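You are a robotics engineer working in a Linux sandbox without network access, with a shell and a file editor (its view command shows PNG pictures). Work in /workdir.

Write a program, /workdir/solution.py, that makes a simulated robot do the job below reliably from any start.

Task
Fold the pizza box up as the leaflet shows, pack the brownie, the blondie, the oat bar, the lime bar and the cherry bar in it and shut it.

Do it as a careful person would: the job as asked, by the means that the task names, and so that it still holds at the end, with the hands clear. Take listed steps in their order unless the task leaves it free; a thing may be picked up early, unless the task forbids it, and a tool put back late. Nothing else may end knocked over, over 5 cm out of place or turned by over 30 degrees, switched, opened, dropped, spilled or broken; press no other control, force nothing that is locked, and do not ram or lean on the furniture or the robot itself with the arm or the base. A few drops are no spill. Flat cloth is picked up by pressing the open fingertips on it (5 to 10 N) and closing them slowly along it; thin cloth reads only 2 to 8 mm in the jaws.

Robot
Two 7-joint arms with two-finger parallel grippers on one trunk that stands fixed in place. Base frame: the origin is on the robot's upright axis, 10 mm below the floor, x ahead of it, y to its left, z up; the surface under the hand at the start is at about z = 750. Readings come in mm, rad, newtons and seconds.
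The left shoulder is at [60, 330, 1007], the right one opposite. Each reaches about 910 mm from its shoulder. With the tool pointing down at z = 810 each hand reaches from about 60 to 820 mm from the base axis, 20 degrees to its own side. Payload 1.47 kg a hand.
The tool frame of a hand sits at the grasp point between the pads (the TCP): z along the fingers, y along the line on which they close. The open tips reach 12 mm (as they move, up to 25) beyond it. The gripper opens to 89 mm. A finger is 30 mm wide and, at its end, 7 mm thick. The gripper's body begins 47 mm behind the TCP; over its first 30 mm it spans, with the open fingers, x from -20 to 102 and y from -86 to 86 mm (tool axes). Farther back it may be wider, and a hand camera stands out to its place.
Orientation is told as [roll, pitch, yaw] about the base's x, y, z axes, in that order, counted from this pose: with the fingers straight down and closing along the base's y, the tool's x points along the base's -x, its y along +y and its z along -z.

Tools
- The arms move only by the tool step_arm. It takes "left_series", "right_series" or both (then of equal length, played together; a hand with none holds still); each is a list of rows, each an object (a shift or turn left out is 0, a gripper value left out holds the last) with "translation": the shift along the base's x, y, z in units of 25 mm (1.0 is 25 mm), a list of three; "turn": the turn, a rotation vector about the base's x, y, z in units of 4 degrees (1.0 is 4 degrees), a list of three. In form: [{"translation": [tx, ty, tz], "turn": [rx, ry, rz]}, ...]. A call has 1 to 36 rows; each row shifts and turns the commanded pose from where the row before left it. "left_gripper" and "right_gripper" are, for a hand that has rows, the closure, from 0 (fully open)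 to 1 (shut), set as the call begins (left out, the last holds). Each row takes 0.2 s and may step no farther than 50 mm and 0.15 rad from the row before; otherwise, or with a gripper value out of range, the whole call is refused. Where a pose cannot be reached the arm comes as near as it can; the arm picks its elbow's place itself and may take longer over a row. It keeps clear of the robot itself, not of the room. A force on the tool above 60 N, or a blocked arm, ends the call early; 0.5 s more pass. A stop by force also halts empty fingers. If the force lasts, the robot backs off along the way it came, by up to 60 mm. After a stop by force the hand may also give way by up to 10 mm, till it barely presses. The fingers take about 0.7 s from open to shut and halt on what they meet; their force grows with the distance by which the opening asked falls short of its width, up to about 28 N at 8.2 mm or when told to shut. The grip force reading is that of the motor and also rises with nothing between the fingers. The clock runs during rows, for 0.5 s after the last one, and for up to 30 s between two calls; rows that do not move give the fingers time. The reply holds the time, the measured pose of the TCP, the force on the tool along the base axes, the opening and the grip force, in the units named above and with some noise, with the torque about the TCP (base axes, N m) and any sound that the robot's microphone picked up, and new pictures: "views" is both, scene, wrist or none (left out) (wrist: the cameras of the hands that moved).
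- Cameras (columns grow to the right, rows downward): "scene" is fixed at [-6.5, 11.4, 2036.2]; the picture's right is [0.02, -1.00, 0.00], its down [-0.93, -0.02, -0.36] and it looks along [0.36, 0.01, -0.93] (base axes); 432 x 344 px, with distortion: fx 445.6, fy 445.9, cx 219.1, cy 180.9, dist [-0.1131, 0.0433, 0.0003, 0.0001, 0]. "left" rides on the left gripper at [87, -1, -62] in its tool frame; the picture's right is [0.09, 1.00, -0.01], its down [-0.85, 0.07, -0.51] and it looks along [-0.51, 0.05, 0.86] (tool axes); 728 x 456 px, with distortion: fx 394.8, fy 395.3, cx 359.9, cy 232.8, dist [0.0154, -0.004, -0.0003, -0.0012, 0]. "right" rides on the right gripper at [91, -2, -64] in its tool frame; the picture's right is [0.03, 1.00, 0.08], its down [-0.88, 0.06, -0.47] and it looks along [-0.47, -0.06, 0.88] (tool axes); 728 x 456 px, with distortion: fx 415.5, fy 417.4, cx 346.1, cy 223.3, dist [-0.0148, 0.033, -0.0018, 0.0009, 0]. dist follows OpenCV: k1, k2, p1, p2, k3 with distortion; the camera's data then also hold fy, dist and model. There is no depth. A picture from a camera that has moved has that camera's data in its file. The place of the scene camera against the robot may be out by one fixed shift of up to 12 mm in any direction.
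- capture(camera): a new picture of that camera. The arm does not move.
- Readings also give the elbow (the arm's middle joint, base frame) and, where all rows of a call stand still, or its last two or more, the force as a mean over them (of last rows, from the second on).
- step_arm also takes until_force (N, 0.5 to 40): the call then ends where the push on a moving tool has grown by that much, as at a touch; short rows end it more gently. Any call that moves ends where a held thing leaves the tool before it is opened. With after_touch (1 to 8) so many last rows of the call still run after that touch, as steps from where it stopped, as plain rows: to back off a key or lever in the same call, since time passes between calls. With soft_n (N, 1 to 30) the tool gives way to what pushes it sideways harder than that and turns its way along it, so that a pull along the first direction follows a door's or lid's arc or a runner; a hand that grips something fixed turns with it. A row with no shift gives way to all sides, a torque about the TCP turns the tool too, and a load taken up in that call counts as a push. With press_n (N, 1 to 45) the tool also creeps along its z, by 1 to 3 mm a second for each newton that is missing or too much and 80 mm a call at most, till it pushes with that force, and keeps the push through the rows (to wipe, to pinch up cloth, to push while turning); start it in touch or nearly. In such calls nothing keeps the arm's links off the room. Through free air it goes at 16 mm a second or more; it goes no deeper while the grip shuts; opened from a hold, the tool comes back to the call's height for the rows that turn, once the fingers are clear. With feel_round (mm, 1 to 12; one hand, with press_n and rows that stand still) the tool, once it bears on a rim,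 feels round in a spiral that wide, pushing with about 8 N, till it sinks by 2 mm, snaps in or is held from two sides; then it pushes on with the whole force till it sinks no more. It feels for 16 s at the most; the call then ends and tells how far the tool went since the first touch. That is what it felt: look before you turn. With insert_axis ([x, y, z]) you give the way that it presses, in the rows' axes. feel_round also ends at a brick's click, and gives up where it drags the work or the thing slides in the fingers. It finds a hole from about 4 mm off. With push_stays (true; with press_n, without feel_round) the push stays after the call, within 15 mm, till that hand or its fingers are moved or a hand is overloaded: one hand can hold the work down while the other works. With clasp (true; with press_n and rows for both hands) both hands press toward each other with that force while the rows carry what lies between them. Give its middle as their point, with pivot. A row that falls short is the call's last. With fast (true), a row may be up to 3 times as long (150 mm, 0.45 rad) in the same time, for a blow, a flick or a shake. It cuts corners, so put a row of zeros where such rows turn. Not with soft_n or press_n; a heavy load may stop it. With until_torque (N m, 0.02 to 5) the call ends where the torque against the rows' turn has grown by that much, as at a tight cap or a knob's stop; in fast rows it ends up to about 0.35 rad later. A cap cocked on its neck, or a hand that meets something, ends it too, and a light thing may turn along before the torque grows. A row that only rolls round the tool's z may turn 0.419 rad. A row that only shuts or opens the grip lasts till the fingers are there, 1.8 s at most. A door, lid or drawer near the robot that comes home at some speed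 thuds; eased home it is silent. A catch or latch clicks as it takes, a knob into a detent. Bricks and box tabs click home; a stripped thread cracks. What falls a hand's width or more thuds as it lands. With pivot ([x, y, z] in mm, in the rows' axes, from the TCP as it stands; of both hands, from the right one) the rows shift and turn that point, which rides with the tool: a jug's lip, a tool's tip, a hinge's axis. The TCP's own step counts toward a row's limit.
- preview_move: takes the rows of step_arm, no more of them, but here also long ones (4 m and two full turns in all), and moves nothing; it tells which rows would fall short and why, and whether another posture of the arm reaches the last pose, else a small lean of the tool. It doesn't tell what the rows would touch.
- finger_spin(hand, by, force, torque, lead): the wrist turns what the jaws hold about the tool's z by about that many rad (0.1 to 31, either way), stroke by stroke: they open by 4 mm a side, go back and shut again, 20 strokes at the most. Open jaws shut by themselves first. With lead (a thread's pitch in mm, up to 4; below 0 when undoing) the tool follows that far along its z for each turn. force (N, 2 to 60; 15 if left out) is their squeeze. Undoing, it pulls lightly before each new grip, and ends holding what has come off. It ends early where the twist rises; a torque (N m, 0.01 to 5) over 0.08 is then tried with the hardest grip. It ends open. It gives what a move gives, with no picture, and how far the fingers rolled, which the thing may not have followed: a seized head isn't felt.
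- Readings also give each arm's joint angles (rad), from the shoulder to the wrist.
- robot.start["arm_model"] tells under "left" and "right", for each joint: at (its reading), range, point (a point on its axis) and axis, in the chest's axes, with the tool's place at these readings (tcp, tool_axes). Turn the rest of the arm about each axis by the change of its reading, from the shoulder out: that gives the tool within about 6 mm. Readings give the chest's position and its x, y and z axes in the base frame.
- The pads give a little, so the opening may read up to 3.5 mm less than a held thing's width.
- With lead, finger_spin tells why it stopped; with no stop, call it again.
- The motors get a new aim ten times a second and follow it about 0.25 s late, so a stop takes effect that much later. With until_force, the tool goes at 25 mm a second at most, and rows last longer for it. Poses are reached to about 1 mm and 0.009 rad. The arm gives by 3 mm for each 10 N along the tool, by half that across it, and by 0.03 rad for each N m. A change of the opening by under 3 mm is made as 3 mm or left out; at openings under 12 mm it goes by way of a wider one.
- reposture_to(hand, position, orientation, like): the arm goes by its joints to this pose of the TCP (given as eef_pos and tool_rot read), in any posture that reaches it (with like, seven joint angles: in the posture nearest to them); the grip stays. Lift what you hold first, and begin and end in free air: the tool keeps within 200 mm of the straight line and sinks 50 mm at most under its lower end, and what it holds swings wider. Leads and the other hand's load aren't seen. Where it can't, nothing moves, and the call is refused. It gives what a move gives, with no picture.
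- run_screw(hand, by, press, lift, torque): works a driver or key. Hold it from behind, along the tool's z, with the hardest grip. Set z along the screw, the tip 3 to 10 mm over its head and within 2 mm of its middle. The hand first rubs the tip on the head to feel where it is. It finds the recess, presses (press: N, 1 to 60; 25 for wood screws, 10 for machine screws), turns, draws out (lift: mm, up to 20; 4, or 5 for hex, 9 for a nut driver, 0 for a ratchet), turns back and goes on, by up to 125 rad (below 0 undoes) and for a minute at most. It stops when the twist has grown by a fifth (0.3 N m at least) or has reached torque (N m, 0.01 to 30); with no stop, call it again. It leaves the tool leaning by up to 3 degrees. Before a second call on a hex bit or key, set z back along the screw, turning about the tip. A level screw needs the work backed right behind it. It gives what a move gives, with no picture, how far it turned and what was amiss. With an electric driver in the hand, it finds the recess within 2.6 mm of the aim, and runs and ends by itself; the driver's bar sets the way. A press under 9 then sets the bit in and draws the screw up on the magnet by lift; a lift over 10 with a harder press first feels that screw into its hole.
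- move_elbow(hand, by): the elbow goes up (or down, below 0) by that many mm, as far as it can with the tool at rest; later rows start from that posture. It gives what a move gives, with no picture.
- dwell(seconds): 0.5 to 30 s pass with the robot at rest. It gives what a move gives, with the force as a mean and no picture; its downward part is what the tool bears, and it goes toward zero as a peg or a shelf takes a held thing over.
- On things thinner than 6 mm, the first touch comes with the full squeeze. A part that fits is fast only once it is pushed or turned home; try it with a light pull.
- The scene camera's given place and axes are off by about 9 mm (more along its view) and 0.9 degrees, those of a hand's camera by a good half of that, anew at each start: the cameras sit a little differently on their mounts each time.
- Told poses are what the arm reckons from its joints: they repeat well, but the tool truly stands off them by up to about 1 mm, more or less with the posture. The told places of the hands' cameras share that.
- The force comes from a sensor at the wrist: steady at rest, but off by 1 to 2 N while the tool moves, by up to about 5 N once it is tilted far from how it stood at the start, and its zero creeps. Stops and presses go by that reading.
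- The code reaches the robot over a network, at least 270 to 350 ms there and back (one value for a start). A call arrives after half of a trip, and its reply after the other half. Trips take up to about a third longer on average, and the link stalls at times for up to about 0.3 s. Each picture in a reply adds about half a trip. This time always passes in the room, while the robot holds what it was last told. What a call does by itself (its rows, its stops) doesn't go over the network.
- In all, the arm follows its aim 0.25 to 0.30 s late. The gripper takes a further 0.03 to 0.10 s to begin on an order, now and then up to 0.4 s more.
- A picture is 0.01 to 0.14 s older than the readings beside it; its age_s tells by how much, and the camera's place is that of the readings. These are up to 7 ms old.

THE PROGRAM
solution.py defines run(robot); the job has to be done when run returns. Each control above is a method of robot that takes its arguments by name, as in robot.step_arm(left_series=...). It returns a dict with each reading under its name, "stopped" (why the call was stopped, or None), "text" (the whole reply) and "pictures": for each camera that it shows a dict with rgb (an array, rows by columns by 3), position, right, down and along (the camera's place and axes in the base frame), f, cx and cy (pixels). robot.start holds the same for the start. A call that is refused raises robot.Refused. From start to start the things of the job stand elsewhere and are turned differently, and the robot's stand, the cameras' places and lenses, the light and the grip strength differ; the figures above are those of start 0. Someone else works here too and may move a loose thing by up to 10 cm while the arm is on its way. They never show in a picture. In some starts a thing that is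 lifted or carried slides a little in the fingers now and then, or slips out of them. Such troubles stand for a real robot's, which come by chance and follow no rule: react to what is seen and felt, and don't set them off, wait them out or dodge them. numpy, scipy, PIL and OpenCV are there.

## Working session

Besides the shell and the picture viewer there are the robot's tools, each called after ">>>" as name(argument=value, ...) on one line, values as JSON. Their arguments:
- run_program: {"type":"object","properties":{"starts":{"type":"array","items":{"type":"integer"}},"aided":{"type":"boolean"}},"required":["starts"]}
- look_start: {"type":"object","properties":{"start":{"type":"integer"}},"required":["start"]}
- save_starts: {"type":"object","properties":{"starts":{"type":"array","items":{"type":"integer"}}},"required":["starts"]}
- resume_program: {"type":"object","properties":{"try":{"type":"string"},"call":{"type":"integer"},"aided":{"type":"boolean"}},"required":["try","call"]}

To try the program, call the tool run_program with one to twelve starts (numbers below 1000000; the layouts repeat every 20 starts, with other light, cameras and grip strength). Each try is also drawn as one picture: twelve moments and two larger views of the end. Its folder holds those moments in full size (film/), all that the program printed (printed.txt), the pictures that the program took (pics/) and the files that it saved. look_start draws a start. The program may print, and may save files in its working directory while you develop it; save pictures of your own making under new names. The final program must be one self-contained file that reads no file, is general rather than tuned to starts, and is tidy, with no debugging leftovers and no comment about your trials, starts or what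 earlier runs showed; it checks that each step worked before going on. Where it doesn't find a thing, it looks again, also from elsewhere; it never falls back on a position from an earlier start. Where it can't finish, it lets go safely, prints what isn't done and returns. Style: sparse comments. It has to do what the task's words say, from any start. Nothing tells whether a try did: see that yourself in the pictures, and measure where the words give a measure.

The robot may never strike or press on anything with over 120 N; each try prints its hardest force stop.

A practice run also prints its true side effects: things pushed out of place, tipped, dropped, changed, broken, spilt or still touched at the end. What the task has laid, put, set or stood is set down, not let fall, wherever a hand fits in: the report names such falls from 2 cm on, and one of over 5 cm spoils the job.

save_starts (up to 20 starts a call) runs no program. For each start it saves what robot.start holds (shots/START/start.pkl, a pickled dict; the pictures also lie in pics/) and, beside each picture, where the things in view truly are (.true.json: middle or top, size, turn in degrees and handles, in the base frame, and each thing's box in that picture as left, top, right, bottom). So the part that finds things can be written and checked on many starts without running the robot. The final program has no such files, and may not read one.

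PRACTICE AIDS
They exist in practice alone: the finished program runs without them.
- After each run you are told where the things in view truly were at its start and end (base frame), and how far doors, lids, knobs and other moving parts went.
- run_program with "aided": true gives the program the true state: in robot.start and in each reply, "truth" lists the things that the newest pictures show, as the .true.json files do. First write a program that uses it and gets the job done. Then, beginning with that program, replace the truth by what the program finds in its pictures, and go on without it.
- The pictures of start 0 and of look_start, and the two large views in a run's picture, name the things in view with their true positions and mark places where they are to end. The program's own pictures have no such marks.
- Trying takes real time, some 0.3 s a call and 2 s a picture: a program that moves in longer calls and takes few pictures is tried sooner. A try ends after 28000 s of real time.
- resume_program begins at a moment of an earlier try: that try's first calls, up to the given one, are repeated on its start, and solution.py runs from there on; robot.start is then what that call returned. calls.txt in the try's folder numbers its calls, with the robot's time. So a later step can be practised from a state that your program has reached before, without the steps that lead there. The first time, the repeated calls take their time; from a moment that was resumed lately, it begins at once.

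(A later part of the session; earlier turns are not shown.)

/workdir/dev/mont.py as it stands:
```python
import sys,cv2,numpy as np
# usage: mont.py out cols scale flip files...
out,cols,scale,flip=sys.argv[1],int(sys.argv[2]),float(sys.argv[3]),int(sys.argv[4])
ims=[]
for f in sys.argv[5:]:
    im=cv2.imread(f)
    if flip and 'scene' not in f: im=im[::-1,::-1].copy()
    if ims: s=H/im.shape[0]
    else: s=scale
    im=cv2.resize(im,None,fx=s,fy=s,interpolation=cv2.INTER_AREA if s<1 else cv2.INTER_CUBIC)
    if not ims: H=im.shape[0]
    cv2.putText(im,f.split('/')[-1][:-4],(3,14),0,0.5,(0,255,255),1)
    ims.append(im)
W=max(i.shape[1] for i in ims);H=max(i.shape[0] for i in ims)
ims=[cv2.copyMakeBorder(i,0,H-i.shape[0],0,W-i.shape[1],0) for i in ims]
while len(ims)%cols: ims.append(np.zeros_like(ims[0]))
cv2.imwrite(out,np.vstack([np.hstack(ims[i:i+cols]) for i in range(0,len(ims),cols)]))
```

>>> run_program(starts=[5,6,0,12,17,19], aided=true)

```text
start 5: the program ran to its end; ended at 347 s after 185 calls; force stops 0; side effects: none; picture: runs/097_start5/film.png
truly, at the start (base frame, mm): pizza box middle [408.0, -58.0, 739.0], turned 2.0 degrees; brownie middle [610.0, 66.0, 762.0], turned 61.0 degrees; pizza box inside top [408.0, -56.0, 741.0], turned 2.0 degrees; blondie middle [625.0, 136.0, 761.0], turned -109.0 degrees; oat bar middle [617.0, -12.0, 762.0], turned 44.0 degrees; lime bar middle [610.0, -92.0, 761.0], turned -44.0 degrees; cherry bar middle [609.0, -167.0, 761.0], turned 113.0 degrees; pizza box right front ear middle [522.0, -172.0, 739.0], turned to -0.0 degrees (shut 90.0, open 0.0); pizza box inner wall middle [413.0, -228.0, 739.0], turned to 0.0 degrees (shut 90.0, open 0.0); pizza box lid middle [402.0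, 169.0, 739.0], turned to 0.0 degrees (shut 90.0, open 0.0); pizza box wall top middle [412.0, -201.0, 739.0], turned to -0.0 degrees (shut 90.0, open 0.0); pizza box right lid wing middle [503.0, 174.0, 739.0], turned to 0.0 degrees (shut 90.0, open 0.0); pizza box front wall middle [411.0, -173.0, 739.0], turned to -0.0 degrees (shut 90.0, open 0.0); pizza box back wall middle [405.0, 58.0, 739.0], turned to -0.0 degrees (shut 90.0, open 0.0); pizza box lid flap middle [399.0, 274.0, 739.0], turned to 0.0 degrees (shut 90.0, open 0.0); pizza box right back ear middle [515.0, 61.0, 739.0], turned to 0.0 degrees (shut 90.0, open 0.0)
truly, at the end (base frame, mm): pizza box middle [390.0, -77.0, 739.0], turned 0.0 degrees; brownie middle [610.0, 66.0, 762.0], turned 61.0 degrees; pizza box inside top [390.0, -75.0, 741.0], turned 0.0 degrees; blondie middle [625.0, 136.0, 761.0], turned -109.0 degrees; oat bar middle [617.0, -12.0, 762.0], turned 44.0 degrees; lime bar middle [610.0, -92.0, 761.0], turned -44.0 degrees; cherry bar middle [609.0, -167.0, 761.0], turned 113.0 degrees; pizza box inner wall middle [390.0, -196.0, 798.0], turned to 74.8 degrees (shut 90.0, open 0.0); pizza box wall top middle [390.0, -206.0, 775.0], turned to 2.0 degrees (shut 90.0, open 0.0); pizza box front wall middle [390.0, -186.0, 756.0], turned to 43.8 degrees (shut 90.0, open 0.0); pizza box right front ear middle [447.0, -165.0, 762.0], turned to 89.5 degrees (shut 90.0, open 0.0); pizza box left front ear middle [334.0, -166.0, 762.0], turned to 89.5 degrees (shut 90.0, open 0.0); pizza box right back ear middle [448.0, 9.0, 762.0], turned to 95.5 degrees (shut 90.0, open 0.0); pizza box left back ear middle [330.0, 9.0, 762.0], turned to 94.9 degrees (shut 90.0, open 0.0); pizza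 box back wall middle [389.0, 39.0, 739.0], turned to 0.5 degrees (shut 90.0, open 0.0); pizza box lid middle [388.0, 150.0, 739.0], turned to -0.6 degrees (shut 90.0, open 0.0)
truly, parts that move: pizza box right front ear turns from 90 (shut) to 0 (open) degrees: -0 at the start, -78.9 to 172 on the way, 89.5 at the end; pizza box inner wall turns from 90 (shut) to 0 (open) degrees: 0 at the start, 0 to 134.5 on the way, 74.8 at the end; pizza box lid turns from 90 (shut) to 0 (open) degrees: 0 at the start, -0.6 to 0 on the way, -0.6 at the end; pizza box wall top turns from 90 (shut) to 0 (open) degrees: -0 at the start, -0 to 13.7 on the way, 2 at the end; pizza box right lid wing turns from 90 (shut) to 0 (open) degrees: 0 at the start, 0 to 0 on the way, 0 at the end; pizza box front wall turns from 90 (shut) to 0 (open) degrees: -0 at the start, -0 to 90.8 on the way, 43.8 at the end; pizza box back wall turns from 90 (shut) to 0 (open) degrees: -0 at the start, -0.1 to 0.6 on the way, 0.5 at the end; pizza box lid flap turns from 90 (shut) to 0 (open) degrees: 0 at the start, 0 to 0 on the way, -0 at the end
.9  0.8  4. ] F[ 2 -1 37] Ls=161 Lfe=-79 Lbe=-79  
  flat [-52.9  -0.    4.2] F[-2 -3 44] [66.5  1.4 11.5] F[ 2  3 32] Ls=94 Rs=162 Lfe=-44 Rfe=-79 Lbe=-44 Rbe=-79  
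  L9 t=155 ok 0.69 moved 2.0 err [ 0.3 -0.1] -0.1 Rs=95 Rfe=-44 Rbe=-44
fold_ears
  L10 t=163 ok 0.72 moved 1.6 err [-0.7 -0.4] -0.2 
  ear flat [-63.5 -52.2   9.5] F[ 2 -2  2] [-3.3 72.9  3.8] F[-1  1 40] Ls=83 Lfe=172  
  ear flat [ 63.6 -52.9   8.9] F[-1  0  0] [-3.6 72.9  3.8] F[-1  1 40] Rs=88 Lfe=96 Rfe=172  
  ear flat [ -1.2 -71.2   4.3] F[-4  1 40] [-63.8  52.2   8.7] F[1 0 0] Ls=90 Rfe=96 Lbe=172  
  ear flat [ -1.2 -71.3   4. ] F[-2  0 39] [63.6 52.5  8.3] F[0 0 0] Rbe=172  
  L11 t=245 ok 0.64 moved 7.9 err [-0.2 -0.2] -0.2 Lbe=95 Rbe=96
raise_front
  L12 t=266 ok 0.82 moved 9.3 err [-0.1  0. ] -0.0 Ls=92 Rs=92
  L13 t=270 ok 0.82 moved 0.3 err [-0.2 -0.2] -0.0 
  edge [   0.2 -208.1    0.1] F[-1 -7  5] [-3.  51.5  3.9] F[ 3  1 47]   
  loaded [  -0.1 -206.8    0.2] F[  0 -21   3] [-3.4 52.8  3.9] F[ 2 13 47]   
  pry [  -0.5 -188.6   37.3] F[  1 -10   8] [-3.5 53.6  3.8] F[ 1 15 48] wt=13 iw=40  
  released [   1.8 -208.4   14.3] F[0 1 0] [-2.9 51.5  4. ] F[ 0 -4 47] wt=0 iw=18  
  pried [   0.1 -213.2    2.7] F[ 0 -1  1] [-2.9 51.6  4. ] F[-1 -3 47]   
  raised [   0.3 -105.1   77.5] F[-1 -2  4] [-2.8 54.8  3.9] F[ 1 -1 45] fw=64 wt=14 iw=48  
roll_inner_wall
  over [ -0.1 -61.7  60.3] F[ 0 -3  5] [-2.8 54.9  3.9] F[ 1 -1 45] fw=91 wt=12 iw=70  
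  low [ -0.5 -42.8   3.1] F[0 1 4] [-2.8 54.9  3.9] F[ 2 -1 46] Lfe=90 Rfe=90 fw=88 wt=8 iw=133  
  home 21.1 [ -1.3 -47.2   3. ] F[ 0 22 -8] [-2.9 51.5  4.5] F[  1 -17  40]   
  home 20.4 [ -1.1 -47.9   2.8] F[-1 26 -2] [-2.9 51.5  4.5] F[  2 -21  38]   
  home 20.6 [ -1.1 -47.7   2.7] F[ 0 30 -4] [-2.9 51.5  4.5] F[  1 -25  38]   
  home 19.5 [ -1.  -48.8   2.6] F[-1 34 -2] [-2.9 51.5  4.6] F[  1 -29  36]   
  home 14.2 [ -1.1 -54.1   2.7] F[ 0 34 -2] [-2.9 51.5  4.6] F[  0 -29  36]   
  home 9.7 [ -0.8 -58.6   2.5] F[ 0 34 -1] [-2.9 51.5  4.6] F[  0 -28  36]   
  home 4.7 [ -0.8 -63.6   2.5] F[ 0 34 -2] [-2.9 51.5  4.6] F[  1 -29  36] iw=134  
  L14 t=333 ok 0.33 moved 7.6 err [ 0.2 -0.1] 0.1 fw=50 wt=2 iw=78
  latched [ -5.7 -90.8  37.6] F[0 0 1] [-3.8 72.5  3.9] F[ 0 -4 46] fw=44 iw=76  
  L15 t=343 ok 0.51 moved 3.6 err [ 0.4 -1.1] 0.2 
FAILED Failure("truth says roll_inner_wall failed {'Ls': 92.0, 'Rs': 91.9, 'Lfe': 89.6, 'Lbe': 94.9, 'Rfe': 89.6, 'Rbe': 95.6, 'wt': 2.1, 'iw': 76.1, 'fw': 43.8}") [('dev_run', 1334)] []
  failed

start 6: the program ran to its end; ended at 184 s after 96 calls; force stops 1, the hardest at 69 N; side effects: bake box is still touched; bake box left front ear is still touched; picture: runs/097_start6/film.png
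truly, at the start (base frame, mm): pizza box middle [460.0, -27.0, 734.0], turned 0.0 degrees; brownie middle [668.0, -16.0, 755.0], turned -3.0 degrees; pizza box inside top [460.0, -25.0, 736.0], turned 0.0 degrees; blondie middle [692.0, -168.0, 755.0], turned 16.0 degrees; oat bar middle [666.0, 146.0, 755.0], turned 142.0 degrees; lime bar middle [681.0, 62.0, 756.0], turned 172.0 degrees; cherry bar middle [694.0, -77.0, 756.0], turned 20.0 degrees; pizza box right lid wing middle [563.0, 202.0, 734.0], turned to 0.0 degrees (shut 90.0, open 0.0); pizza box lid middle [462.0, 199.0, 734.0], turned to 0.0 degrees (shut 90.0, open 0.0); pizza box right back ear middle [572.0, 87.0, 734.0], turned to 0.0 degrees (shut 90.0, open 0.0); pizza box back wall middle [461.0, 89.0, 734.0], turned to -0.0 degrees (shut 90.0, open 0.0); pizza box lid flap middle [463.0, 305.0, 734.0], turned to 0.0 degrees (shut 90.0, open 0.0); pizza box left lid wing middle [362.0, 203.0, 734.0], turned to 0.0 degrees (shut 90.0, open 0.0); pizza box inner wall middle [459.0, -197.0, 734.0], turned to 0.0 degrees (shut 90.0, open 0.0); pizza box left back ear middle [351.0, 89.0, 734.0], turned to 0.0 degrees (shut 90.0, open 0.0); pizza box wall top middle [459.0, -170.0, 734.0], turned to -0.0 degrees (shut 90.0, open 0.0)
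truly, at the end (base frame, mm): pizza box middle [437.0, -11.0, 734.0], turned 1.0 degrees; brownie middle [668.0, -16.0, 755.0], turned -3.0 degrees; pizza box inside top [437.0, -9.0, 736.0], turned 1.0 degrees; blondie middle [692.0, -168.0, 755.0], turned 16.0 degrees; oat bar middle [666.0, 146.0, 755.0], turned 142.0 degrees; lime bar middle [681.0, 62.0, 756.0], turned 172.0 degrees; cherry bar middle [694.0, -77.0, 756.0], turned 20.0 degrees; pizza box left front ear middle [379.0, -110.0, 758.0], turned to 68.1 degrees (shut 90.0, open 0.0); pizza box back wall middle [436.0, 105.0, 734.0], turned to 0.1 degrees (shut 90.0, open 0.0); pizza box front wall middle [438.0, -127.0, 734.0], turned to 0.2 degrees (shut 90.0, open 0.0); pizza box wall top middle [438.0, -154.0, 734.0], turned to 1.3 degrees (shut 90.0, open 0.0); pizza box inner wall middle [439.0, -181.0, 735.0], turned to 0.0 degrees (shut 90.0, open 0.0); pizza box left back ear middle [331.0, 96.0, 758.0], turned to -43.5 degrees (shut 90.0, open 0.0); pizza box right back ear middle [540.0, 98.0, 759.0], turned to -43.3 degrees (shut 90.0, open 0.0); pizza box left side middle [351.0, -12.0, 758.0], turned to 90.3 degrees (shut 90.0, open 0.0); pizza box right side middle [522.0, -10.0, 758.0], turned to 93.2 degrees (shut 90.0, open 0.0)
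truly, parts that move: pizza box right lid wing turns from 90 (shut) to 0 (open) degrees: 0 at the start, 0 to 0 on the way, 0 at the end; pizza box lid turns from 90 (shut) to 0 (open) degrees: 0 at the start, 0 to 0 on the way, -0 at the end; pizza box right back ear turns from 90 (shut) to 0 (open) degrees: 0 at the start, -78.9 to 0 on the way, -43.3 at the end; pizza box back wall turns from 90 (shut) to 0 (open) degrees: -0 at the start, -0 to 0.1 on the way, 0.1 at the end; pizza box lid flap turns from 90 (shut) to 0 (open) degrees: 0 at the start, 0 to 0 on the way, 0 at the end; pizza box left lid wing turns from 90 (shut) to 0 (open) degrees: 0 at the start, 0 to 0 on the way, 0 at the end; pizza box inner wall turns from 90 (shut) to 0 (open) degrees: 0 at the start, 0 to 0 on the way, 0 at the end; pizza box left back ear turns from 90 (shut) to 0 (open) degrees: 0 at the start, -78.9 to 0 on the way, -43.5 at the end
survey
  err [-0.9  0.7  0.3] ('left', 'right', 'scene') slab [674.3  -3.6 745.3] [ 77.2 415.3   0. ] 0.79 edge 279.0 -4.5 leaflet 770.3303963128328 -3.0
slide_blank
  L4 t=58 ok 0.86 moved 1.3 err [-0.   0.8] 0.2 
  L5 t=70 ok 0.86 moved 0.9 err [-0.2  1.1] 0.0 
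fold_sides
  L6 t=78 ok 0.83 moved 1.6 err [-0.8  0.1] -0.1 
  edge [-149.5   -0.6    0.1] F[-7 -1  4] [149.5   0.3   0. ] F[7 0 3]   
  loaded [-149.2   -0.4    0.1] F[-43  -2   6] [149.2   0.5   0. ] F[40  0  3]   
  pry [-137.1   -0.5   32.8] F[-27  -1  17] [137.2   0.3  32.4] F[27 -1 17] Ls=43 Rs=42  
  released [-154.3   -0.4   13.3] F[0 0 0] [153.4   0.5  13.1] F[1 0 0] Ls=20 Rs=20  
  flat [-67.3   0.7  16.9] F[-9 -2 35] [48.   2.3  4.3] F[-2  2 40] Ls=161 Lfe=-79 Lbe=-79  
  flat [-52.   -3.    4.1] F[ 1 -3 42] [72.4 -0.9 16.2] F[11  0 34] Ls=94 Rs=161 Lfe=-44 Rfe=-79 Lbe=-44 Rbe=-79  
  L9 t=155 ok 0.72 moved 2.6 err [-1.2  0.2] 0.2 Rs=93 Rfe=-43 Rbe=-43
fold_ears
  L10 t=164 ok 0.82 moved 1.4 err [-0.9  0.4] 0.0 
FAILED Failure('stopped in row 14 (right hand): the force on the tool passed its limit at 69 N (the readings are from after the stop); the commanded pose is now the measured one') [('dev_run', 1333), ('fold_ears', 939), ('turn_ear', 927), ('move', 138), ('both', 163), ('play', 134)] []
  failed [ -54.1 -112.8   18.6] F[1 2 0] [-1.6 73.5  4.8] F[1 0 4] Ls=90 Lfe=68

start 0: the program ran to its end; ended at 174 s after 96 calls; force stops 1, the hardest at 73 N; side effects: bake box is still touched; bake box left front ear is still touched; picture: runs/097_start0/film.png
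truly, at the start (base frame, mm): pizza box middle [399.0, 26.0, 751.0], turned 6.0 degrees; brownie middle [606.0, -131.0, 773.0], turned 163.0 degrees; pizza box inside top [399.0, 28.0, 753.0], turned 6.0 degrees; blondie middle [589.0, -47.0, 774.0], turned 0.0 degrees; oat bar middle [603.0, 47.0, 773.0], turned 12.0 degrees; lime bar middle [606.0, -191.0, 773.0], turned 77.0 degrees; cherry bar middle [594.0, -268.0, 773.0], turned -38.0 degrees; pizza box inner wall middle [417.0, -143.0, 751.0], turned to 0.0 degrees (shut 90.0, open 0.0); pizza box wall top middle [415.0, -116.0, 751.0], turned to -0.0 degrees (shut 90.0, open 0.0); pizza box back wall middle [387.0, 141.0, 751.0], turned to -0.0 degrees (shut 90.0, open 0.0); marble slab middle [603.0, -119.0, 756.0], turned -91.0 degrees; pizza box right back ear middle [497.0, 153.0, 751.0], turned to 0.0 degrees (shut 90.0, open 0.0); pizza box right front ear middle [522.0, -79.0, 751.0], turned to -0.0 degrees (shut 90.0, open 0.0); pizza box front wall middle [412.0, -89.0, 751.0], turned to -0.0 degrees (shut 90.0, open 0.0); pizza box lid middle [375.0, 251.0, 751.0], turned to 0.0 degrees (shut 90.0, open 0.0); pizza box right lid wing middle [475.0, 265.0, 751.0], turned to 0.0 degrees (shut 90.0, open 0.0)
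truly, at the end (base frame, mm): pizza box middle [380.0, 30.0, 751.0], turned 0.0 degrees; brownie middle [606.0, -131.0, 773.0], turned 163.0 degrees; pizza box inside top [380.0, 31.0, 753.0], turned 0.0 degrees; blondie middle [589.0, -47.0, 774.0], turned 0.0 degrees; oat bar middle [603.0, 47.0, 773.0], turned 12.0 degrees; lime bar middle [606.0, -191.0, 773.0], turned 77.0 degrees; cherry bar middle [594.0, -268.0, 773.0], turned -38.0 degrees; pizza box left front ear middle [321.0, -70.0, 775.0], turned to 67.1 degrees (shut 90.0, open 0.0); pizza box back wall middle [381.0, 146.0, 751.0], turned to 0.0 degrees (shut 90.0, open 0.0); pizza box front wall middle [380.0, -86.0, 751.0], turned to 0.0 degrees (shut 90.0, open 0.0); pizza box wall top middle [380.0, -113.0, 751.0], turned to 1.3 degrees (shut 90.0, open 0.0); pizza box inner wall middle [380.0, -140.0, 752.0], turned to 0.0 degrees (shut 90.0, open 0.0); pizza box left back ear middle [276.0, 138.0, 775.0], turned to -43.3 degrees (shut 90.0, open 0.0); pizza box left side middle [294.0, 30.0, 775.0], turned to 90.3 degrees (shut 90.0, open 0.0); pizza box right back ear middle [484.0, 137.0, 776.0], turned to -43.4 degrees (shut 90.0, open 0.0); pizza box right side middle [465.0, 30.0, 775.0], turned to 93.3 degrees (shut 90.0, open 0.0)
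truly, parts that move: pizza box inner wall turns from 90 (shut) to 0 (open) degrees: 0 at the start, 0 to 0 on the way, 0 at the end; pizza box wall top turns from 90 (shut) to 0 (open) degrees: -0 at the start, -0 to 1.3 on the way, 1.3 at the end; pizza box back wall turns from 90 (shut) to 0 (open) degrees: -0 at the start, -0 to -0 on the way, 0 at the end; pizza box right back ear turns from 90 (shut) to 0 (open) degrees: 0 at the start, -78.9 to 0 on the way, -43.4 at the end; pizza box right front ear turns from 90 (shut) to 0 (open) degrees: -0 at the start, -78.9 to -0 on the way, -43.3 at the end; pizza box front wall turns from 90 (shut) to 0 (open) degrees: -0 at the start, -0 to 0.2 on the way, 0 at the end; pizza box lid turns from 90 (shut) to 0 (open) degrees: 0 at the start, 0 to 0.1 on the way, -0 at the end; pizza box right lid wing turns from 90 (shut) to 0 (open) degrees: 0 at the start, 0 to 0 on the way, 0 at the end
survey
  err [-0.5  0.5  0.3] ('left', 'right', 'scene') slab [ 601.4 -118.9  762.3] [ 78.6 403.    0. ] 0.85 edge 223.0 4.0 leaflet 705.3647629797059 1.5
slide_blank
  L4 t=56 ok 0.86 moved 1.6 err [ 0.3 -0.9] 0.0 
  L5 t=69 ok 0.86 moved 1.2 err [-0.3 -1.4] 0.6 
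fold_sides
  L6 t=76 ok 0.96 moved 4.7 err [-0.   0.5] 0.2 
  edge [-149.3   -0.6    0.6] F[-5  0  3] [148.8  -0.1  -0.2] F[5 0 2]   
  loaded [-149.1   -0.5    0.6] F[-42  -4   8] [148.5   0.1  -0.2] F[40  0  2]   
  pry [-136.7   -0.4   32.7] F[-25   0  16] [135.9   0.3  33.3] F[26  0 17] Ls=42 Rs=45  
  released [-154.6   -0.1   13.8] F[0 0 0] [154.9  -0.2  14.4] F[0 0 0] Ls=19 Rs=21  
  flat [-68.2   0.6  16.5] F[-10  -4  36] [47.4  2.2  4.1] F[-4  1 41] Ls=161 Lfe=-79 Lbe=-79  
  flat [-52.2  -2.5   4.3] F[ 1 -3 43] [70.2 -0.9 16.8] F[ 6  2 40] Ls=93 Rs=162 Lfe=-43 Rfe=-79 Lbe=-43 Rbe=-79  
  L9 t=148 ok 0.64 moved 1.8 err [-0.7  0.2] 0.3 Rs=93 Rfe=-43 Rbe=-43
fold_ears
  L10 t=156 ok 0.75 moved 2.3 err [-0.7 -0.6] -0.0 
FAILED Failure('stopped in row 12 (right hand): the force on the tool passed its limit at 73 N (the readings are from after the stop); the commanded pose is now the measured one') [('dev_run', 1333), ('fold_ears', 939), ('turn_ear', 927), ('move', 138), ('both', 163), ('play', 134)] []
  failed [ -57.3 -116.5   14.1] F[ 0 -1  0] [-2.  71.5  4.7] F[-2  1  5] Ls=90 Lfe=67

start 12: the program ran to its end; ended at 333 s after 172 calls; force stops 0; side effects: none; picture: runs/097_start12/film.png
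truly, at the start (base frame, mm): pizza box middle [392.0, -59.0, 735.0], turned 177.0 degrees; brownie middle [580.0, 125.0, 757.0], turned 120.0 degrees; pizza box inside top [391.0, -60.0, 737.0], turned 177.0 degrees; blondie middle [631.0, -26.0, 757.0], turned -138.0 degrees; oat bar middle [608.0, 39.0, 756.0], turned -92.0 degrees; lime bar middle [553.0, 210.0, 757.0], turned 129.0 degrees; cherry bar middle [652.0, -105.0, 757.0], turned -38.0 degrees; pizza box inner wall middle [401.0, 111.0, 735.0], turned to 0.0 degrees (shut 90.0, open 0.0); pizza box wall top middle [399.0, 84.0, 735.0], turned to -0.0 degrees (shut 90.0, open 0.0); pizza box front wall middle [398.0, 57.0, 735.0], turned to -0.0 degrees (shut 90.0, open 0.0); pizza box back wall middle [385.0, -174.0, 735.0], turned to -0.0 degrees (shut 90.0, open 0.0); pizza box left back ear middle [495.0, -180.0, 735.0], turned to 0.0 degrees (shut 90.0, open 0.0); pizza box left front ear middle [508.0, 53.0, 735.0], turned to -0.0 degrees (shut 90.0, open 0.0); pizza box left side middle [502.0, -65.0, 735.0], turned to 0.0 degrees (shut 90.0, open 0.0); pizza box right front ear middle [288.0, 65.0, 735.0], turned to -0.0 degrees (shut 90.0, open 0.0); pizza box lid middle [379.0, -285.0, 735.0], turned to 0.0 degrees (shut 90.0, open 0.0)
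truly, at the end (base frame, mm): pizza box middle [381.0, 36.0, 735.0], turned -178.0 degrees; brownie middle [580.0, 125.0, 757.0], turned 120.0 degrees; pizza box inside top [381.0, 34.0, 737.0], turned -178.0 degrees; blondie middle [631.0, -26.0, 757.0], turned -138.0 degrees; oat bar middle [608.0, 39.0, 756.0], turned -92.0 degrees; lime bar middle [553.0, 210.0, 757.0], turned 129.0 degrees; cherry bar middle [652.0, -105.0, 757.0], turned -38.0 degrees; pizza box inner wall middle [377.0, 138.0, 788.0], turned to 65.4 degrees (shut 90.0, open 0.0); pizza box wall top middle [377.0, 159.0, 775.0], turned to 41.2 degrees (shut 90.0, open 0.0); pizza box front wall middle [377.0, 143.0, 753.0], turned to 48.9 degrees (shut 90.0, open 0.0); pizza box right front ear middle [321.0, 120.0, 758.0], turned to 95.5 degrees (shut 90.0, open 0.0); pizza box left front ear middle [434.0, 124.0, 758.0], turned to 94.9 degrees (shut 90.0, open 0.0); pizza box left back ear middle [442.0, -48.0, 758.0], turned to 95.6 degrees (shut 90.0, open 0.0); pizza box right back ear middle [324.0, -51.0, 758.0], turned to 96.0 degrees (shut 90.0, open 0.0); pizza box back wall middle [384.0, -80.0, 735.0], turned to 0.1 degrees (shut 90.0, open 0.0); pizza box lid middle [388.0, -190.0, 735.0], turned to -0.2 degrees (shut 90.0, open 0.0)
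truly, parts that move: pizza box inner wall turns from 90 (shut) to 0 (open) degrees: 0 at the start, 0 to 112.9 on the way, 65.4 at the end; pizza box wall top turns from 90 (shut) to 0 (open) degrees: -0 at the start, -0 to 76.4 on the way, 41.2 at the end; pizza box front wall turns from 90 (shut) to 0 (open) degrees: -0 at the start, -0 to 90.8 on the way, 48.9 at the end; pizza box back wall turns from 90 (shut) to 0 (open) degrees: -0 at the start, -0 to 0.2 on the way, 0.1 at the end; pizza box left back ear turns from 90 (shut) to 0 (open) degrees: 0 at the start, -78.9 to 172 on the way, 95.6 at the end; pizza box left front ear turns from 90 (shut) to 0 (open) degrees: -0 at the start, -78.9 to 171.2 on the way, 94.9 at the end; pizza box left side turns from 90 (shut) to 0 (open) degrees: 0 at the start, 0 to 161.7 on the way, 91.7 at the end; pizza box right front ear turns from 90 (shut) to 0 (open) degrees: -0 at the start, -78.9 to 171.8 on the way, 95.5 at the end
 0.8  -0. ] F[5 1 3]   
  loaded [-149.8    0.2    0.1] F[-45  -5  13] [148.6   0.7  -0. ] F[39  2  5]   
  pry [-137.5    0.6   31.9] F[-28  -1  17] [137.   -0.3  32.7] F[28  0 17] Ls=43 Rs=42  
  released [-154.7   -0.    14.3] F[0 0 0] [154.5  -0.9  14.3] F[0 0 0] Ls=20 Rs=20  
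  flat [-67.    0.2  11.8] F[-7 -3 30] [48.4  1.5  4. ] F[-3  2 40] Rs=162 Rfe=-79 Rbe=-79  
  flat [-52.1  -1.8   4.2] F[ 0 -5 45] [67.6  0.9 17.2] F[ 2  5 42] Ls=162 Rs=94 Lfe=-79 Rfe=-44 Lbe=-79 Rbe=-44  
  L9 t=155 ok 0.70 moved 4.3 err [ 1.6 -0.1] 0.1 Ls=94 Lfe=-44 Lbe=-44
fold_ears
  L10 t=163 ok 0.76 moved 0.9 err [1.  0.2] 0.0 
  ear flat [-64.7 -53.4   8.4] F[1 0 0] [-1.6 72.9  3.9] F[-2  0 38] Rs=88 Rfe=172  
  ear flat [ 63.6 -53.4   8.1] F[-1 -1  0] [-1.3 72.9  3.9] F[-2  0 38] Ls=89 Lfe=171 Rfe=95  
  ear flat [ -2.5 -71.3   4.2] F[-3  0 38] [-63.8  53.5   8.8] F[0 0 0] Lfe=95 Rbe=171  
  ear flat [ -2.4 -71.4   4.2] F[-3  0 38] [64.8 53.2  8.2] F[-2  2  1] Ls=86 Lbe=172  
  L11 t=246 ok 0.74 moved 0.9 err [ 1.2 -0.4] -0.2 Lbe=96 Rbe=96
raise_front
  L12 t=268 ok 0.82 moved 4.8 err [ 1.1 -1. ] -0.2 Ls=92 Rs=92
  edge [  -0.1 -206.6   -0.1] F[-2 -4  9] [-2.4 52.2  3.8] F[ 0 -2 45]   
  loaded [   0.  -206.3   -0.1] F[ -2 -21   8] [-2.4 52.3  3.8] F[ 0  9 46]   
  pry [  -0.  -189.6   37.2] F[ -1 -10   7] [-2.4 52.5  3.8] F[ 0 10 46] wt=16 iw=35  
  released [  -0.1 -213.3   14.2] F[0 0 0] [-2.4 52.1  3.8] F[ 0 -1 46] wt=3 iw=15  
  pried [  -0.6 -213.5    2.7] F[0 0 0] [-2.4 52.2  3.8] F[ 0 -1 47]   
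  raised [  -0.7 -106.1   77.2] F[-2 -3  4] [-2.3 52.2  3.8] F[ 0 -1 46] fw=64 wt=18 iw=44  
roll_inner_wall
  over [ -0.2 -64.   60. ] F[ 0 -5  6] [-2.3 52.2  3.8] F[ 0 -1 46] fw=91 iw=63  
  low [ -1.3 -43.8   3. ] F[0 1 3] [-2.3 52.3  3.8] F[ 0 -1 46] Lfe=90 Rfe=90 fw=87 wt=76 iw=72  
  home 4.1 [ -1.7 -64.2   3. ] F[ 0  2 -1] [-2.4 52.1  3.8] F[ 0 -2 45] fw=90 wt=64 iw=111  
  home 1.1 [ -1.4 -67.2   2.9] F[ 0  6 -2] [-2.4 52.1  3.8] F[-1 -2 46] wt=66 iw=112  
  home 0.9 [ -1.4 -67.4   2.8] F[-1 14  0] [-2.4 52.1  3.8] F[ 0 -2 46]   
  L13 t=319 ok 0.48 moved 14.6 err [  2.5 -15.4] -0.1 fw=51 wt=42 iw=65
  latched [ -2.3 -87.2  50.4] F[-4 -2 35] [-1.5 51.4  3.8] F[ 1 -2 45] Lfe=97 Rfe=98 fw=48 iw=84  
  L14 t=329 ok 0.48 moved 3.4 err [ 1.9 -0.7] -0.2 Lfe=95 Rfe=96 iw=65
FAILED Failure("truth says roll_inner_wall failed {'Ls': 91.9, 'Rs': 91.9, 'Rfe': 95.5, 'Rbe': 96.0, 'Lfe': 94.9, 'Lbe': 95.7, 'wt': 41.8, 'iw': 65.4, 'fw': 48.5}") [('dev_run', 1334)] []
  failed

start 17: the program ran to its end; ended at 363 s after 181 calls; force stops 0; side effects: none; picture: runs/097_start17/film.png
truly, at the start (base frame, mm): pizza box middle [600.0, -281.0, 736.0], turned 10.0 degrees; brownie middle [778.0, -100.0, 758.0], turned -178.0 degrees; pizza box inside top [600.0, -279.0, 737.0], turned 10.0 degrees; blondie middle [714.0, 157.0, 756.0], turned -58.0 degrees; oat bar middle [723.0, 75.0, 757.0], turned 106.0 degrees; lime bar middle [685.0, 239.0, 756.0], turned -97.0 degrees; cherry bar middle [732.0, 1.0, 756.0], turned -165.0 degrees; pizza box lid flap middle [542.0, 46.0, 736.0], turned to 0.0 degrees (shut 90.0, open 0.0); pizza box left lid wing middle [461.0, -73.0, 736.0], turned to 0.0 degrees (shut 90.0, open 0.0); pizza box left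 back ear middle [471.0, -187.0, 736.0], turned to 0.0 degrees (shut 90.0, open 0.0); pizza box lid middle [560.0, -58.0, 736.0], turned to 0.0 degrees (shut 90.0, open 0.0); pizza box left side middle [491.0, -300.0, 736.0], turned to 0.0 degrees (shut 90.0, open 0.0); pizza box back wall middle [580.0, -167.0, 736.0], turned to -0.0 degrees (shut 90.0, open 0.0); pizza box right lid wing middle [659.0, -37.0, 736.0], turned to 0.0 degrees (shut 90.0, open 0.0); marble slab middle [730.0, 69.0, 740.0], turned -74.0 degrees; pizza box left front ear middle [512.0, -416.0, 736.0], turned to -0.0 degrees (shut 90.0, open 0.0)
truly, at the end (base frame, mm): pizza box middle [484.0, -80.0, 736.0], turned 1.0 degrees; brownie middle [778.0, -100.0, 758.0], turned -178.0 degrees; pizza box inside top [484.0, -78.0, 738.0], turned 1.0 degrees; blondie middle [714.0, 157.0, 756.0], turned -58.0 degrees; oat bar middle [723.0, 75.0, 757.0], turned 106.0 degrees; lime bar middle [685.0, 239.0, 756.0], turned -97.0 degrees; cherry bar middle [732.0, 1.0, 756.0], turned -165.0 degrees; pizza box inner wall middle [487.0, -196.0, 796.0], turned to 73.3 degrees (shut 90.0, open 0.0); pizza box wall top middle [487.0, -206.0, 774.0], turned to 1.2 degrees (shut 90.0, open 0.0); pizza box front wall middle [486.0, -188.0, 754.0], turned to 46.7 degrees (shut 90.0, open 0.0); pizza box right front ear middle [542.0, -167.0, 759.0], turned to 89.4 degrees (shut 90.0, open 0.0); pizza box left front ear middle [429.0, -169.0, 759.0], turned to 89.4 degrees (shut 90.0, open 0.0); pizza box right back ear middle [541.0, 8.0, 759.0], turned to 94.7 degrees (shut 90.0, open 0.0); pizza box left back ear middle [424.0, 5.0, 759.0], turned to 95.9 degrees (shut 90.0, open 0.0); pizza box back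 wall middle [482.0, 36.0, 736.0], turned to 0.0 degrees (shut 90.0, open 0.0); pizza box lid middle [480.0, 147.0, 736.0], turned to -0.0 degrees (shut 90.0, open 0.0)
truly, parts that move: pizza box lid flap turns from 90 (shut) to 0 (open) degrees: 0 at the start, 0 to 0.1 on the way, 0.1 at the end; pizza box left lid wing turns from 90 (shut) to 0 (open) degrees: 0 at the start, 0 to 0 on the way, 0 at the end; pizza box left back ear turns from 90 (shut) to 0 (open) degrees: 0 at the start, -78.9 to 172 on the way, 95.9 at the end; pizza box lid turns from 90 (shut) to 0 (open) degrees: 0 at the start, 0 to 0.3 on the way, -0 at the end; pizza box left side turns from 90 (shut) to 0 (open) degrees: 0 at the start, -2.7 to 161.2 on the way, 91.9 at the end; pizza box back wall turns from 90 (shut) to 0 (open) degrees: -0 at the start, -0 to 0.2 on the way, 0 at the end; pizza box right lid wing turns from 90 (shut) to 0 (open) degrees: 0 at the start, 0 to 0.4 on the way, 0.4 at the end; pizza box left front ear turns from 90 (shut) to 0 (open) degrees: -0 at the start, -78.9 to 172 on the way, 89.4 at the end
.7] F[0 0 0] Ls=22 Rs=20  
  flat [-68.8  -0.1  16.4] F[-11  -1  32] [49.4  1.9  4.1] F[-3  2 39] Ls=161 Lfe=-79 Lbe=-79  
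  flat [-52.   -1.8   4.6] F[ 0 -2 43] [67.4  0.9 16.3] F[ 3  4 39] Ls=94 Rs=162 Lfe=-44 Rfe=-79 Lbe=-44 Rbe=-79  
  L9 t=168 ok 0.67 moved 3.5 err [ 0.9 -0.8] 0.2 Rs=94 Rfe=-44 Rbe=-44
fold_ears
  L10 t=177 ok 0.71 moved 3.6 err [-0.3  1.5] 0.0 
  ear flat [-63.8 -53.9   8.9] F[ 2 -1  1] [-3.8 74.1  3.9] F[-2  0 39] Ls=86 Lfe=172  
  ear flat [ 64.4 -53.2   8.4] F[-1  1  0] [-3.4 74.6  4. ] F[-1  0 39] Rs=90 Lfe=96 Rfe=170  
  ear flat [ -2.9 -71.7   4.8] F[-2  1 39] [-64.3  52.1   9.4] F[2 1 0] Rfe=95 Lbe=172  
  ear flat [ -2.7 -71.7   4.8] F[-2  1 39] [63.1 51.9  9.1] F[0 1 0] Rbe=170  
  L11 t=262 ok 0.75 moved 2.6 err [-0.1  1. ] 0.1 Lbe=96 Rbe=95
raise_front
  L12 t=284 ok 0.77 moved 2.9 err [-0.3  0.6] 0.3 Ls=92 Rs=92
  edge [   0.2 -208.1    0.8] F[ 0 -6  4] [-3.1 50.7  4.1] F[-1  0 42]   
  loaded [   0.1 -207.8    0.7] F[  1 -23   4] [-3.  50.9  4.1] F[ 0 10 40]   
  pry [   0.3 -188.7   38.4] F[  0 -12  10] [-3.1 51.2  4.1] F[ 0 10 40] wt=10 iw=45  
  released [   0.7 -212.1   14.1] F[0 0 0] [-3.1 50.7  4.1] F[-1  0 41] wt=1 iw=22  
  pried [   0.6 -212.9    3.4] F[-1  0  0] [-3.1 50.7  4.1] F[-1  0 42]   
  raised [   0.5 -105.3   78. ] F[-1 -1  3] [-3.1 50.7  4.1] F[-1  0 42] fw=70 wt=12 iw=44  
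roll_inner_wall
  over [  0.7 -61.8  61.3] F[ 0 -3  4] [-3.1 50.8  4.1] F[-1  0 42] Rfe=97 fw=91 wt=14 iw=67  
  low [ -0.7 -43.7   3.4] F[-1  0  5] [-3.  50.8  4.1] F[-1  0 42] Lfe=90 Rfe=90 fw=86 wt=7 iw=127  
  home 20.6 [ -0.6 -47.7   3.5] F[ 1 23 -1] [-3.1 50.7  4.2] F[-1 -3 40]   
  home 19.9 [ -0.7 -48.4   3. ] F[ 0 27  0] [-3.1 50.7  4.1] F[ 0 -5 39]   
  home 20.2 [ -0.9 -48.1   3. ] F[-1 32  1] [-3.1 50.7  4. ] F[ 0 -6 39]   
  home 20.0 [ -0.7 -48.3   2.9] F[-1 35  0] [-3.1 50.7  4.2] F[ 1 -8 38]   
  home 19.4 [ -0.6 -48.9   2.9] F[-1 37  2] [-3.1 50.7  4.2] F[  2 -11  37]   
  home 19.7 [ -0.6 -48.6   2.9] F[-2 40  2] [-3.1 50.7  4.4] F[  3 -14  35]   
  home 19.9 [ -0.4 -48.4   2.8] F[-3 41  2] [-3.1 50.7  4.3] F[  3 -15  34]   
  L13 t=348 ok 0.38 moved 2.8 err [1.9 0.8] 0.4 fw=49 wt=1 iw=75
  latched [ -8.9 -89.2  34.4] F[0 0 0] [-4.1 54.8  4.2] F[  1 -11  37] fw=47  
  L14 t=359 ok 0.47 moved 2.1 err [-0.7  1.1] -0.1 
FAILED Failure("truth says roll_inner_wall failed {'Ls': 92.0, 'Rs': 91.9, 'Lfe': 89.5, 'Lbe': 96.1, 'Rfe': 89.5, 'Rbe': 94.9, 'wt': 1.0, 'iw': 74.8, 'fw': 46.8}") [('dev_run', 1334)] []
  failed

start 19: the program ran to its end; ended at 335 s after 172 calls; force stops 0; side effects: none; picture: runs/097_start19/film.png
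truly, at the start (base frame, mm): pizza box middle [533.0, -1.0, 732.0], turned -1.0 degrees; brownie middle [764.0, -23.0, 754.0], turned 59.0 degrees; pizza box inside top [533.0, 1.0, 734.0], turned -1.0 degrees; blondie middle [750.0, -201.0, 753.0], turned 141.0 degrees; oat bar middle [764.0, -105.0, 753.0], turned -43.0 degrees; lime bar middle [766.0, 156.0, 753.0], turned 101.0 degrees; cherry bar middle [763.0, 57.0, 753.0], turned 147.0 degrees; pizza box inner wall middle [529.0, -171.0, 732.0], turned to 0.0 degrees (shut 90.0, open 0.0); pizza box wall top middle [530.0, -144.0, 732.0], turned to -0.0 degrees (shut 90.0, open 0.0); pizza box left back ear middle [425.0, 117.0, 732.0], turned to 0.0 degrees (shut 90.0, open 0.0); pizza box left lid wing middle [438.0, 231.0, 732.0], turned to 0.0 degrees (shut 90.0, open 0.0); pizza box front wall middle [530.0, -116.0, 732.0], turned to -0.0 degrees (shut 90.0, open 0.0); pizza box right front ear middle [641.0, -121.0, 732.0], turned to -0.0 degrees (shut 90.0, open 0.0); pizza box back wall middle [536.0, 115.0, 732.0], turned to -0.0 degrees (shut 90.0, open 0.0); pizza box lid middle [538.0, 226.0, 732.0], turned to 0.0 degrees (shut 90.0, open 0.0); pizza box left front ear middle [420.0, -115.0, 732.0], turned to -0.0 degrees (shut 90.0, open 0.0)
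truly, at the end (base frame, mm): pizza box middle [474.0, -2.0, 732.0], turned 6.0 degrees; brownie middle [764.0, -23.0, 754.0], turned 59.0 degrees; pizza box inside top [474.0, -1.0, 734.0], turned 6.0 degrees; blondie middle [750.0, -201.0, 753.0], turned 141.0 degrees; oat bar middle [764.0, -105.0, 753.0], turned -43.0 degrees; lime bar middle [766.0, 156.0, 753.0], turned 101.0 degrees; cherry bar middle [763.0, 57.0, 753.0], turned 147.0 degrees; pizza box inner wall middle [486.0, -102.0, 786.0], turned to 64.7 degrees (shut 90.0, open 0.0); pizza box wall top middle [488.0, -123.0, 773.0], turned to 38.8 degrees (shut 90.0, open 0.0); pizza box front wall middle [486.0, -108.0, 751.0], turned to 51.2 degrees (shut 90.0, open 0.0); pizza box right front ear middle [540.0, -81.0, 755.0], turned to 94.5 degrees (shut 90.0, open 0.0); pizza box left front ear middle [427.0, -93.0, 755.0], turned to 95.6 degrees (shut 90.0, open 0.0); pizza box right back ear middle [523.0, 90.0, 755.0], turned to 94.7 degrees (shut 90.0, open 0.0); pizza box left back ear middle [406.0, 76.0, 755.0], turned to 95.2 degrees (shut 90.0, open 0.0); pizza box back wall middle [461.0, 113.0, 732.0], turned to 0.0 degrees (shut 90.0, open 0.0); pizza box lid middle [449.0, 223.0, 732.0], turned to -0.0 degrees (shut 90.0, open 0.0)
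truly, parts that move: pizza box inner wall turns from 90 (shut) to 0 (open) degrees: 0 at the start, 0 to 112.3 on the way, 64.7 at the end; pizza box wall top turns from 90 (shut) to 0 (open) degrees: -0 at the start, -0 to 70.7 on the way, 38.8 at the end; pizza box left back ear turns from 90 (shut) to 0 (open) degrees: 0 at the start, -76.1 to 171.8 on the way, 95.2 at the end; pizza box left lid wing turns from 90 (shut) to 0 (open) degrees: 0 at the start, 0 to 0 on the way, 0 at the end; pizza box front wall turns from 90 (shut) to 0 (open) degrees: -0 at the start, -0 to 90.9 on the way, 51.2 at the end; pizza box right front ear turns from 90 (shut) to 0 (open) degrees: -0 at the start, -78.9 to 170.8 on the way, 94.5 at the end; pizza box back wall turns from 90 (shut) to 0 (open) degrees: -0 at the start, -0 to -0 on the way, 0 at the end; pizza box lid turns from 90 (shut) to 0 (open) degrees: 0 at the start, 0 to 0 on the way, -0 at the end
  0] [149.6   0.6   0.2] F[5 1 3]   
  loaded [-148.1   -0.1   -0.8] F[-42   0   2] [149.7   0.5   0.1] F[39  0  4]   
  pry [-131.1    1.    35.6] F[-21   0  17] [137.6   0.6  32.8] F[27  0 16] Ls=52 Rs=43  
  released [-152.9    0.1   13.7] F[0 0 0] [154.5  -0.3  13.4] F[0 0 0] Ls=25 Rs=20  
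  flat [-67.    1.4  17.4] F[-7  0 33] [48.6  1.8  4.3] F[-4  4 41] Ls=160 Lfe=-76 Lbe=-76  
  flat [-51.7  -1.9   4. ] F[ 1 -2 40] [69.3 -0.8 12.7] F[ 7 -1 29] Ls=92 Rs=162 Lfe=-41 Rfe=-79 Lbe=-41 Rbe=-79  
  L9 t=158 ok 0.70 moved 7.2 err [ 0.1 -0.8] 0.1 Rs=94 Rfe=-44 Rbe=-44
fold_ears
  L10 t=167 ok 0.74 moved 1.5 err [-0.  -0.5] -0.1 
  ear flat [-64.2 -52.3   8.9] F[1 0 0] [-2.3 71.4  4.3] F[-1  0 40] Ls=86 Lfe=172  
  ear flat [ 64.1 -52.3   8.1] F[-1  0  0] [-2.3 71.5  4.3] F[-1  0 39] Rs=90 Lfe=96 Rfe=171  
  ear flat [ -1.8 -70.5   4.2] F[-1  1 37] [-64.5  53.6   9.1] F[ 0  0 -1] Ls=88 Rfe=94 Lbe=172  
  ear flat [ -1.7 -70.5   4.2] F[-1  1 37] [63.7 53.8  7.9] F[-1  0  0] Rbe=171  
  L11 t=247 ok 0.80 moved 2.0 err [0.1 0.1] -0.1 Lbe=95 Rbe=95
raise_front
  L12 t=269 ok 0.79 moved 0.9 err [0.3 0.1] 0.1 Ls=92 Rs=92
  edge [  -0.9 -207.4    0.2] F[ 1 -6  2] [-2.1 52.   4.2] F[-1 -1 46]   
  loaded [  -0.9 -207.1    0.2] F[ -1 -21   3] [-2.1 52.1  4.2] F[ 0  8 46]   
  pry [  -0.6 -187.9   37.6] F[  0 -11   9] [-2.1 52.5  4.1] F[ 0  8 46] wt=12 iw=44  
  released [  -0.2 -213.3   14.2] F[0 0 0] [-2.1 52.   4.2] F[-1 -2 46] wt=0 iw=20  
  pried [   0.2 -212.     3.3] F[0 1 0] [-2.1 52.1  4.2] F[-1 -1 47]   
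  raised [  -0.7 -106.4   76.8] F[ 0 -2  2] [-2.1 52.1  4.2] F[-1 -1 46] fw=74 wt=10 iw=36  
roll_inner_wall
  over [  0.9 -61.3  60.9] F[ 0 -1  3] [-2.  52.1  4.2] F[-1 -1 46] Lfe=99 Rfe=99 fw=91 wt=33 iw=47  
  low [ -1.2 -42.9   3.2] F[1 2 2] [-2.  52.1  4.2] F[-1 -2 46] Lfe=90 Rfe=90 fw=86 wt=71 iw=74  
  home 3.2 [ -1.5 -65.1   3.4] F[ 1  3 -1] [-2.1 52.   4.2] F[-1 -1 46] fw=90 wt=67 iw=108  
  home -0.4 [ -0.6 -68.7   4.3] F[1 6 0] [-2.1 52.   4.2] F[-1 -1 46] iw=112  
  home -0.7 [ -0.7 -69.    4.4] F[ 3 14 -2] [-2.1 52.   4.2] F[-1 -2 46]   
  L13 t=321 ok 0.46 moved 2.3 err [1.5 0.5] 0.3 fw=52 wt=39 iw=65
  latched [ -2.1 -86.9  50.4] F[-1  0 30] [-3.2 51.8  4.2] F[-1 -1 46] iw=85  
  L14 t=332 ok 0.49 moved 1.8 err [ 1.4 -0.7] 0.3 Lfe=96 Rfe=94 iw=65
FAILED Failure("truth says roll_inner_wall failed {'Ls': 91.9, 'Rs': 91.9, 'Lfe': 95.6, 'Lbe': 95.2, 'Rfe': 94.5, 'Rbe': 94.8, 'wt': 38.7, 'iw': 64.7, 'fw': 51.5}") [('dev_run', 1334)] []
  failed
```

```bash
cd /workdir
ls runs/097_start6/film runs/097_start0/film; tail -12 runs/097_start6/calls.txt; ls runs/097_start6/pics | tail -6; ls runs/097_start0/pics | tail -6;  python3 dev/mont.py v/a.png 2 0.9 1 $(ls runs/097_start6/pics/*.png | tail -3 | head -2) $(ls runs/097_start0/pics/*.png | tail -3 | head -2)
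```

```text
runs/097_start0/film:
00_0s.png
01_15s.png
02_29s.png
03_55s.png
04_69s.png
05_77s.png
06_90s.png
07_107s.png
08_123s.png
09_142s.png
10_157s.png
11_174s.png

runs/097_start6/film:
00_0s.png
01_15s.png
02_35s.png
03_59s.png
04_72s.png
05_85s.png
06_98s.png
07_119s.png
08_139s.png
09_156s.png
10_174s.png
11_184s.png
85 166.9 s step_arm
86 168.2 s step_arm
87 170.3 s step_arm
88 172.1 s step_arm
89 174.2 s step_arm
90 175.5 s step_arm
91 177.6 s step_arm
92 179.3 s step_arm
93 182.7 s step_arm
94 183.1 s capture
95 183.7 s capture
96 184.2 s capture
115_left.json
115_left.png
116_right.json
116_right.png
118_scene.json
118_scene.png
114_left.json
114_left.png
115_right.json
115_right.png
116_scene.json
116_scene.png
```

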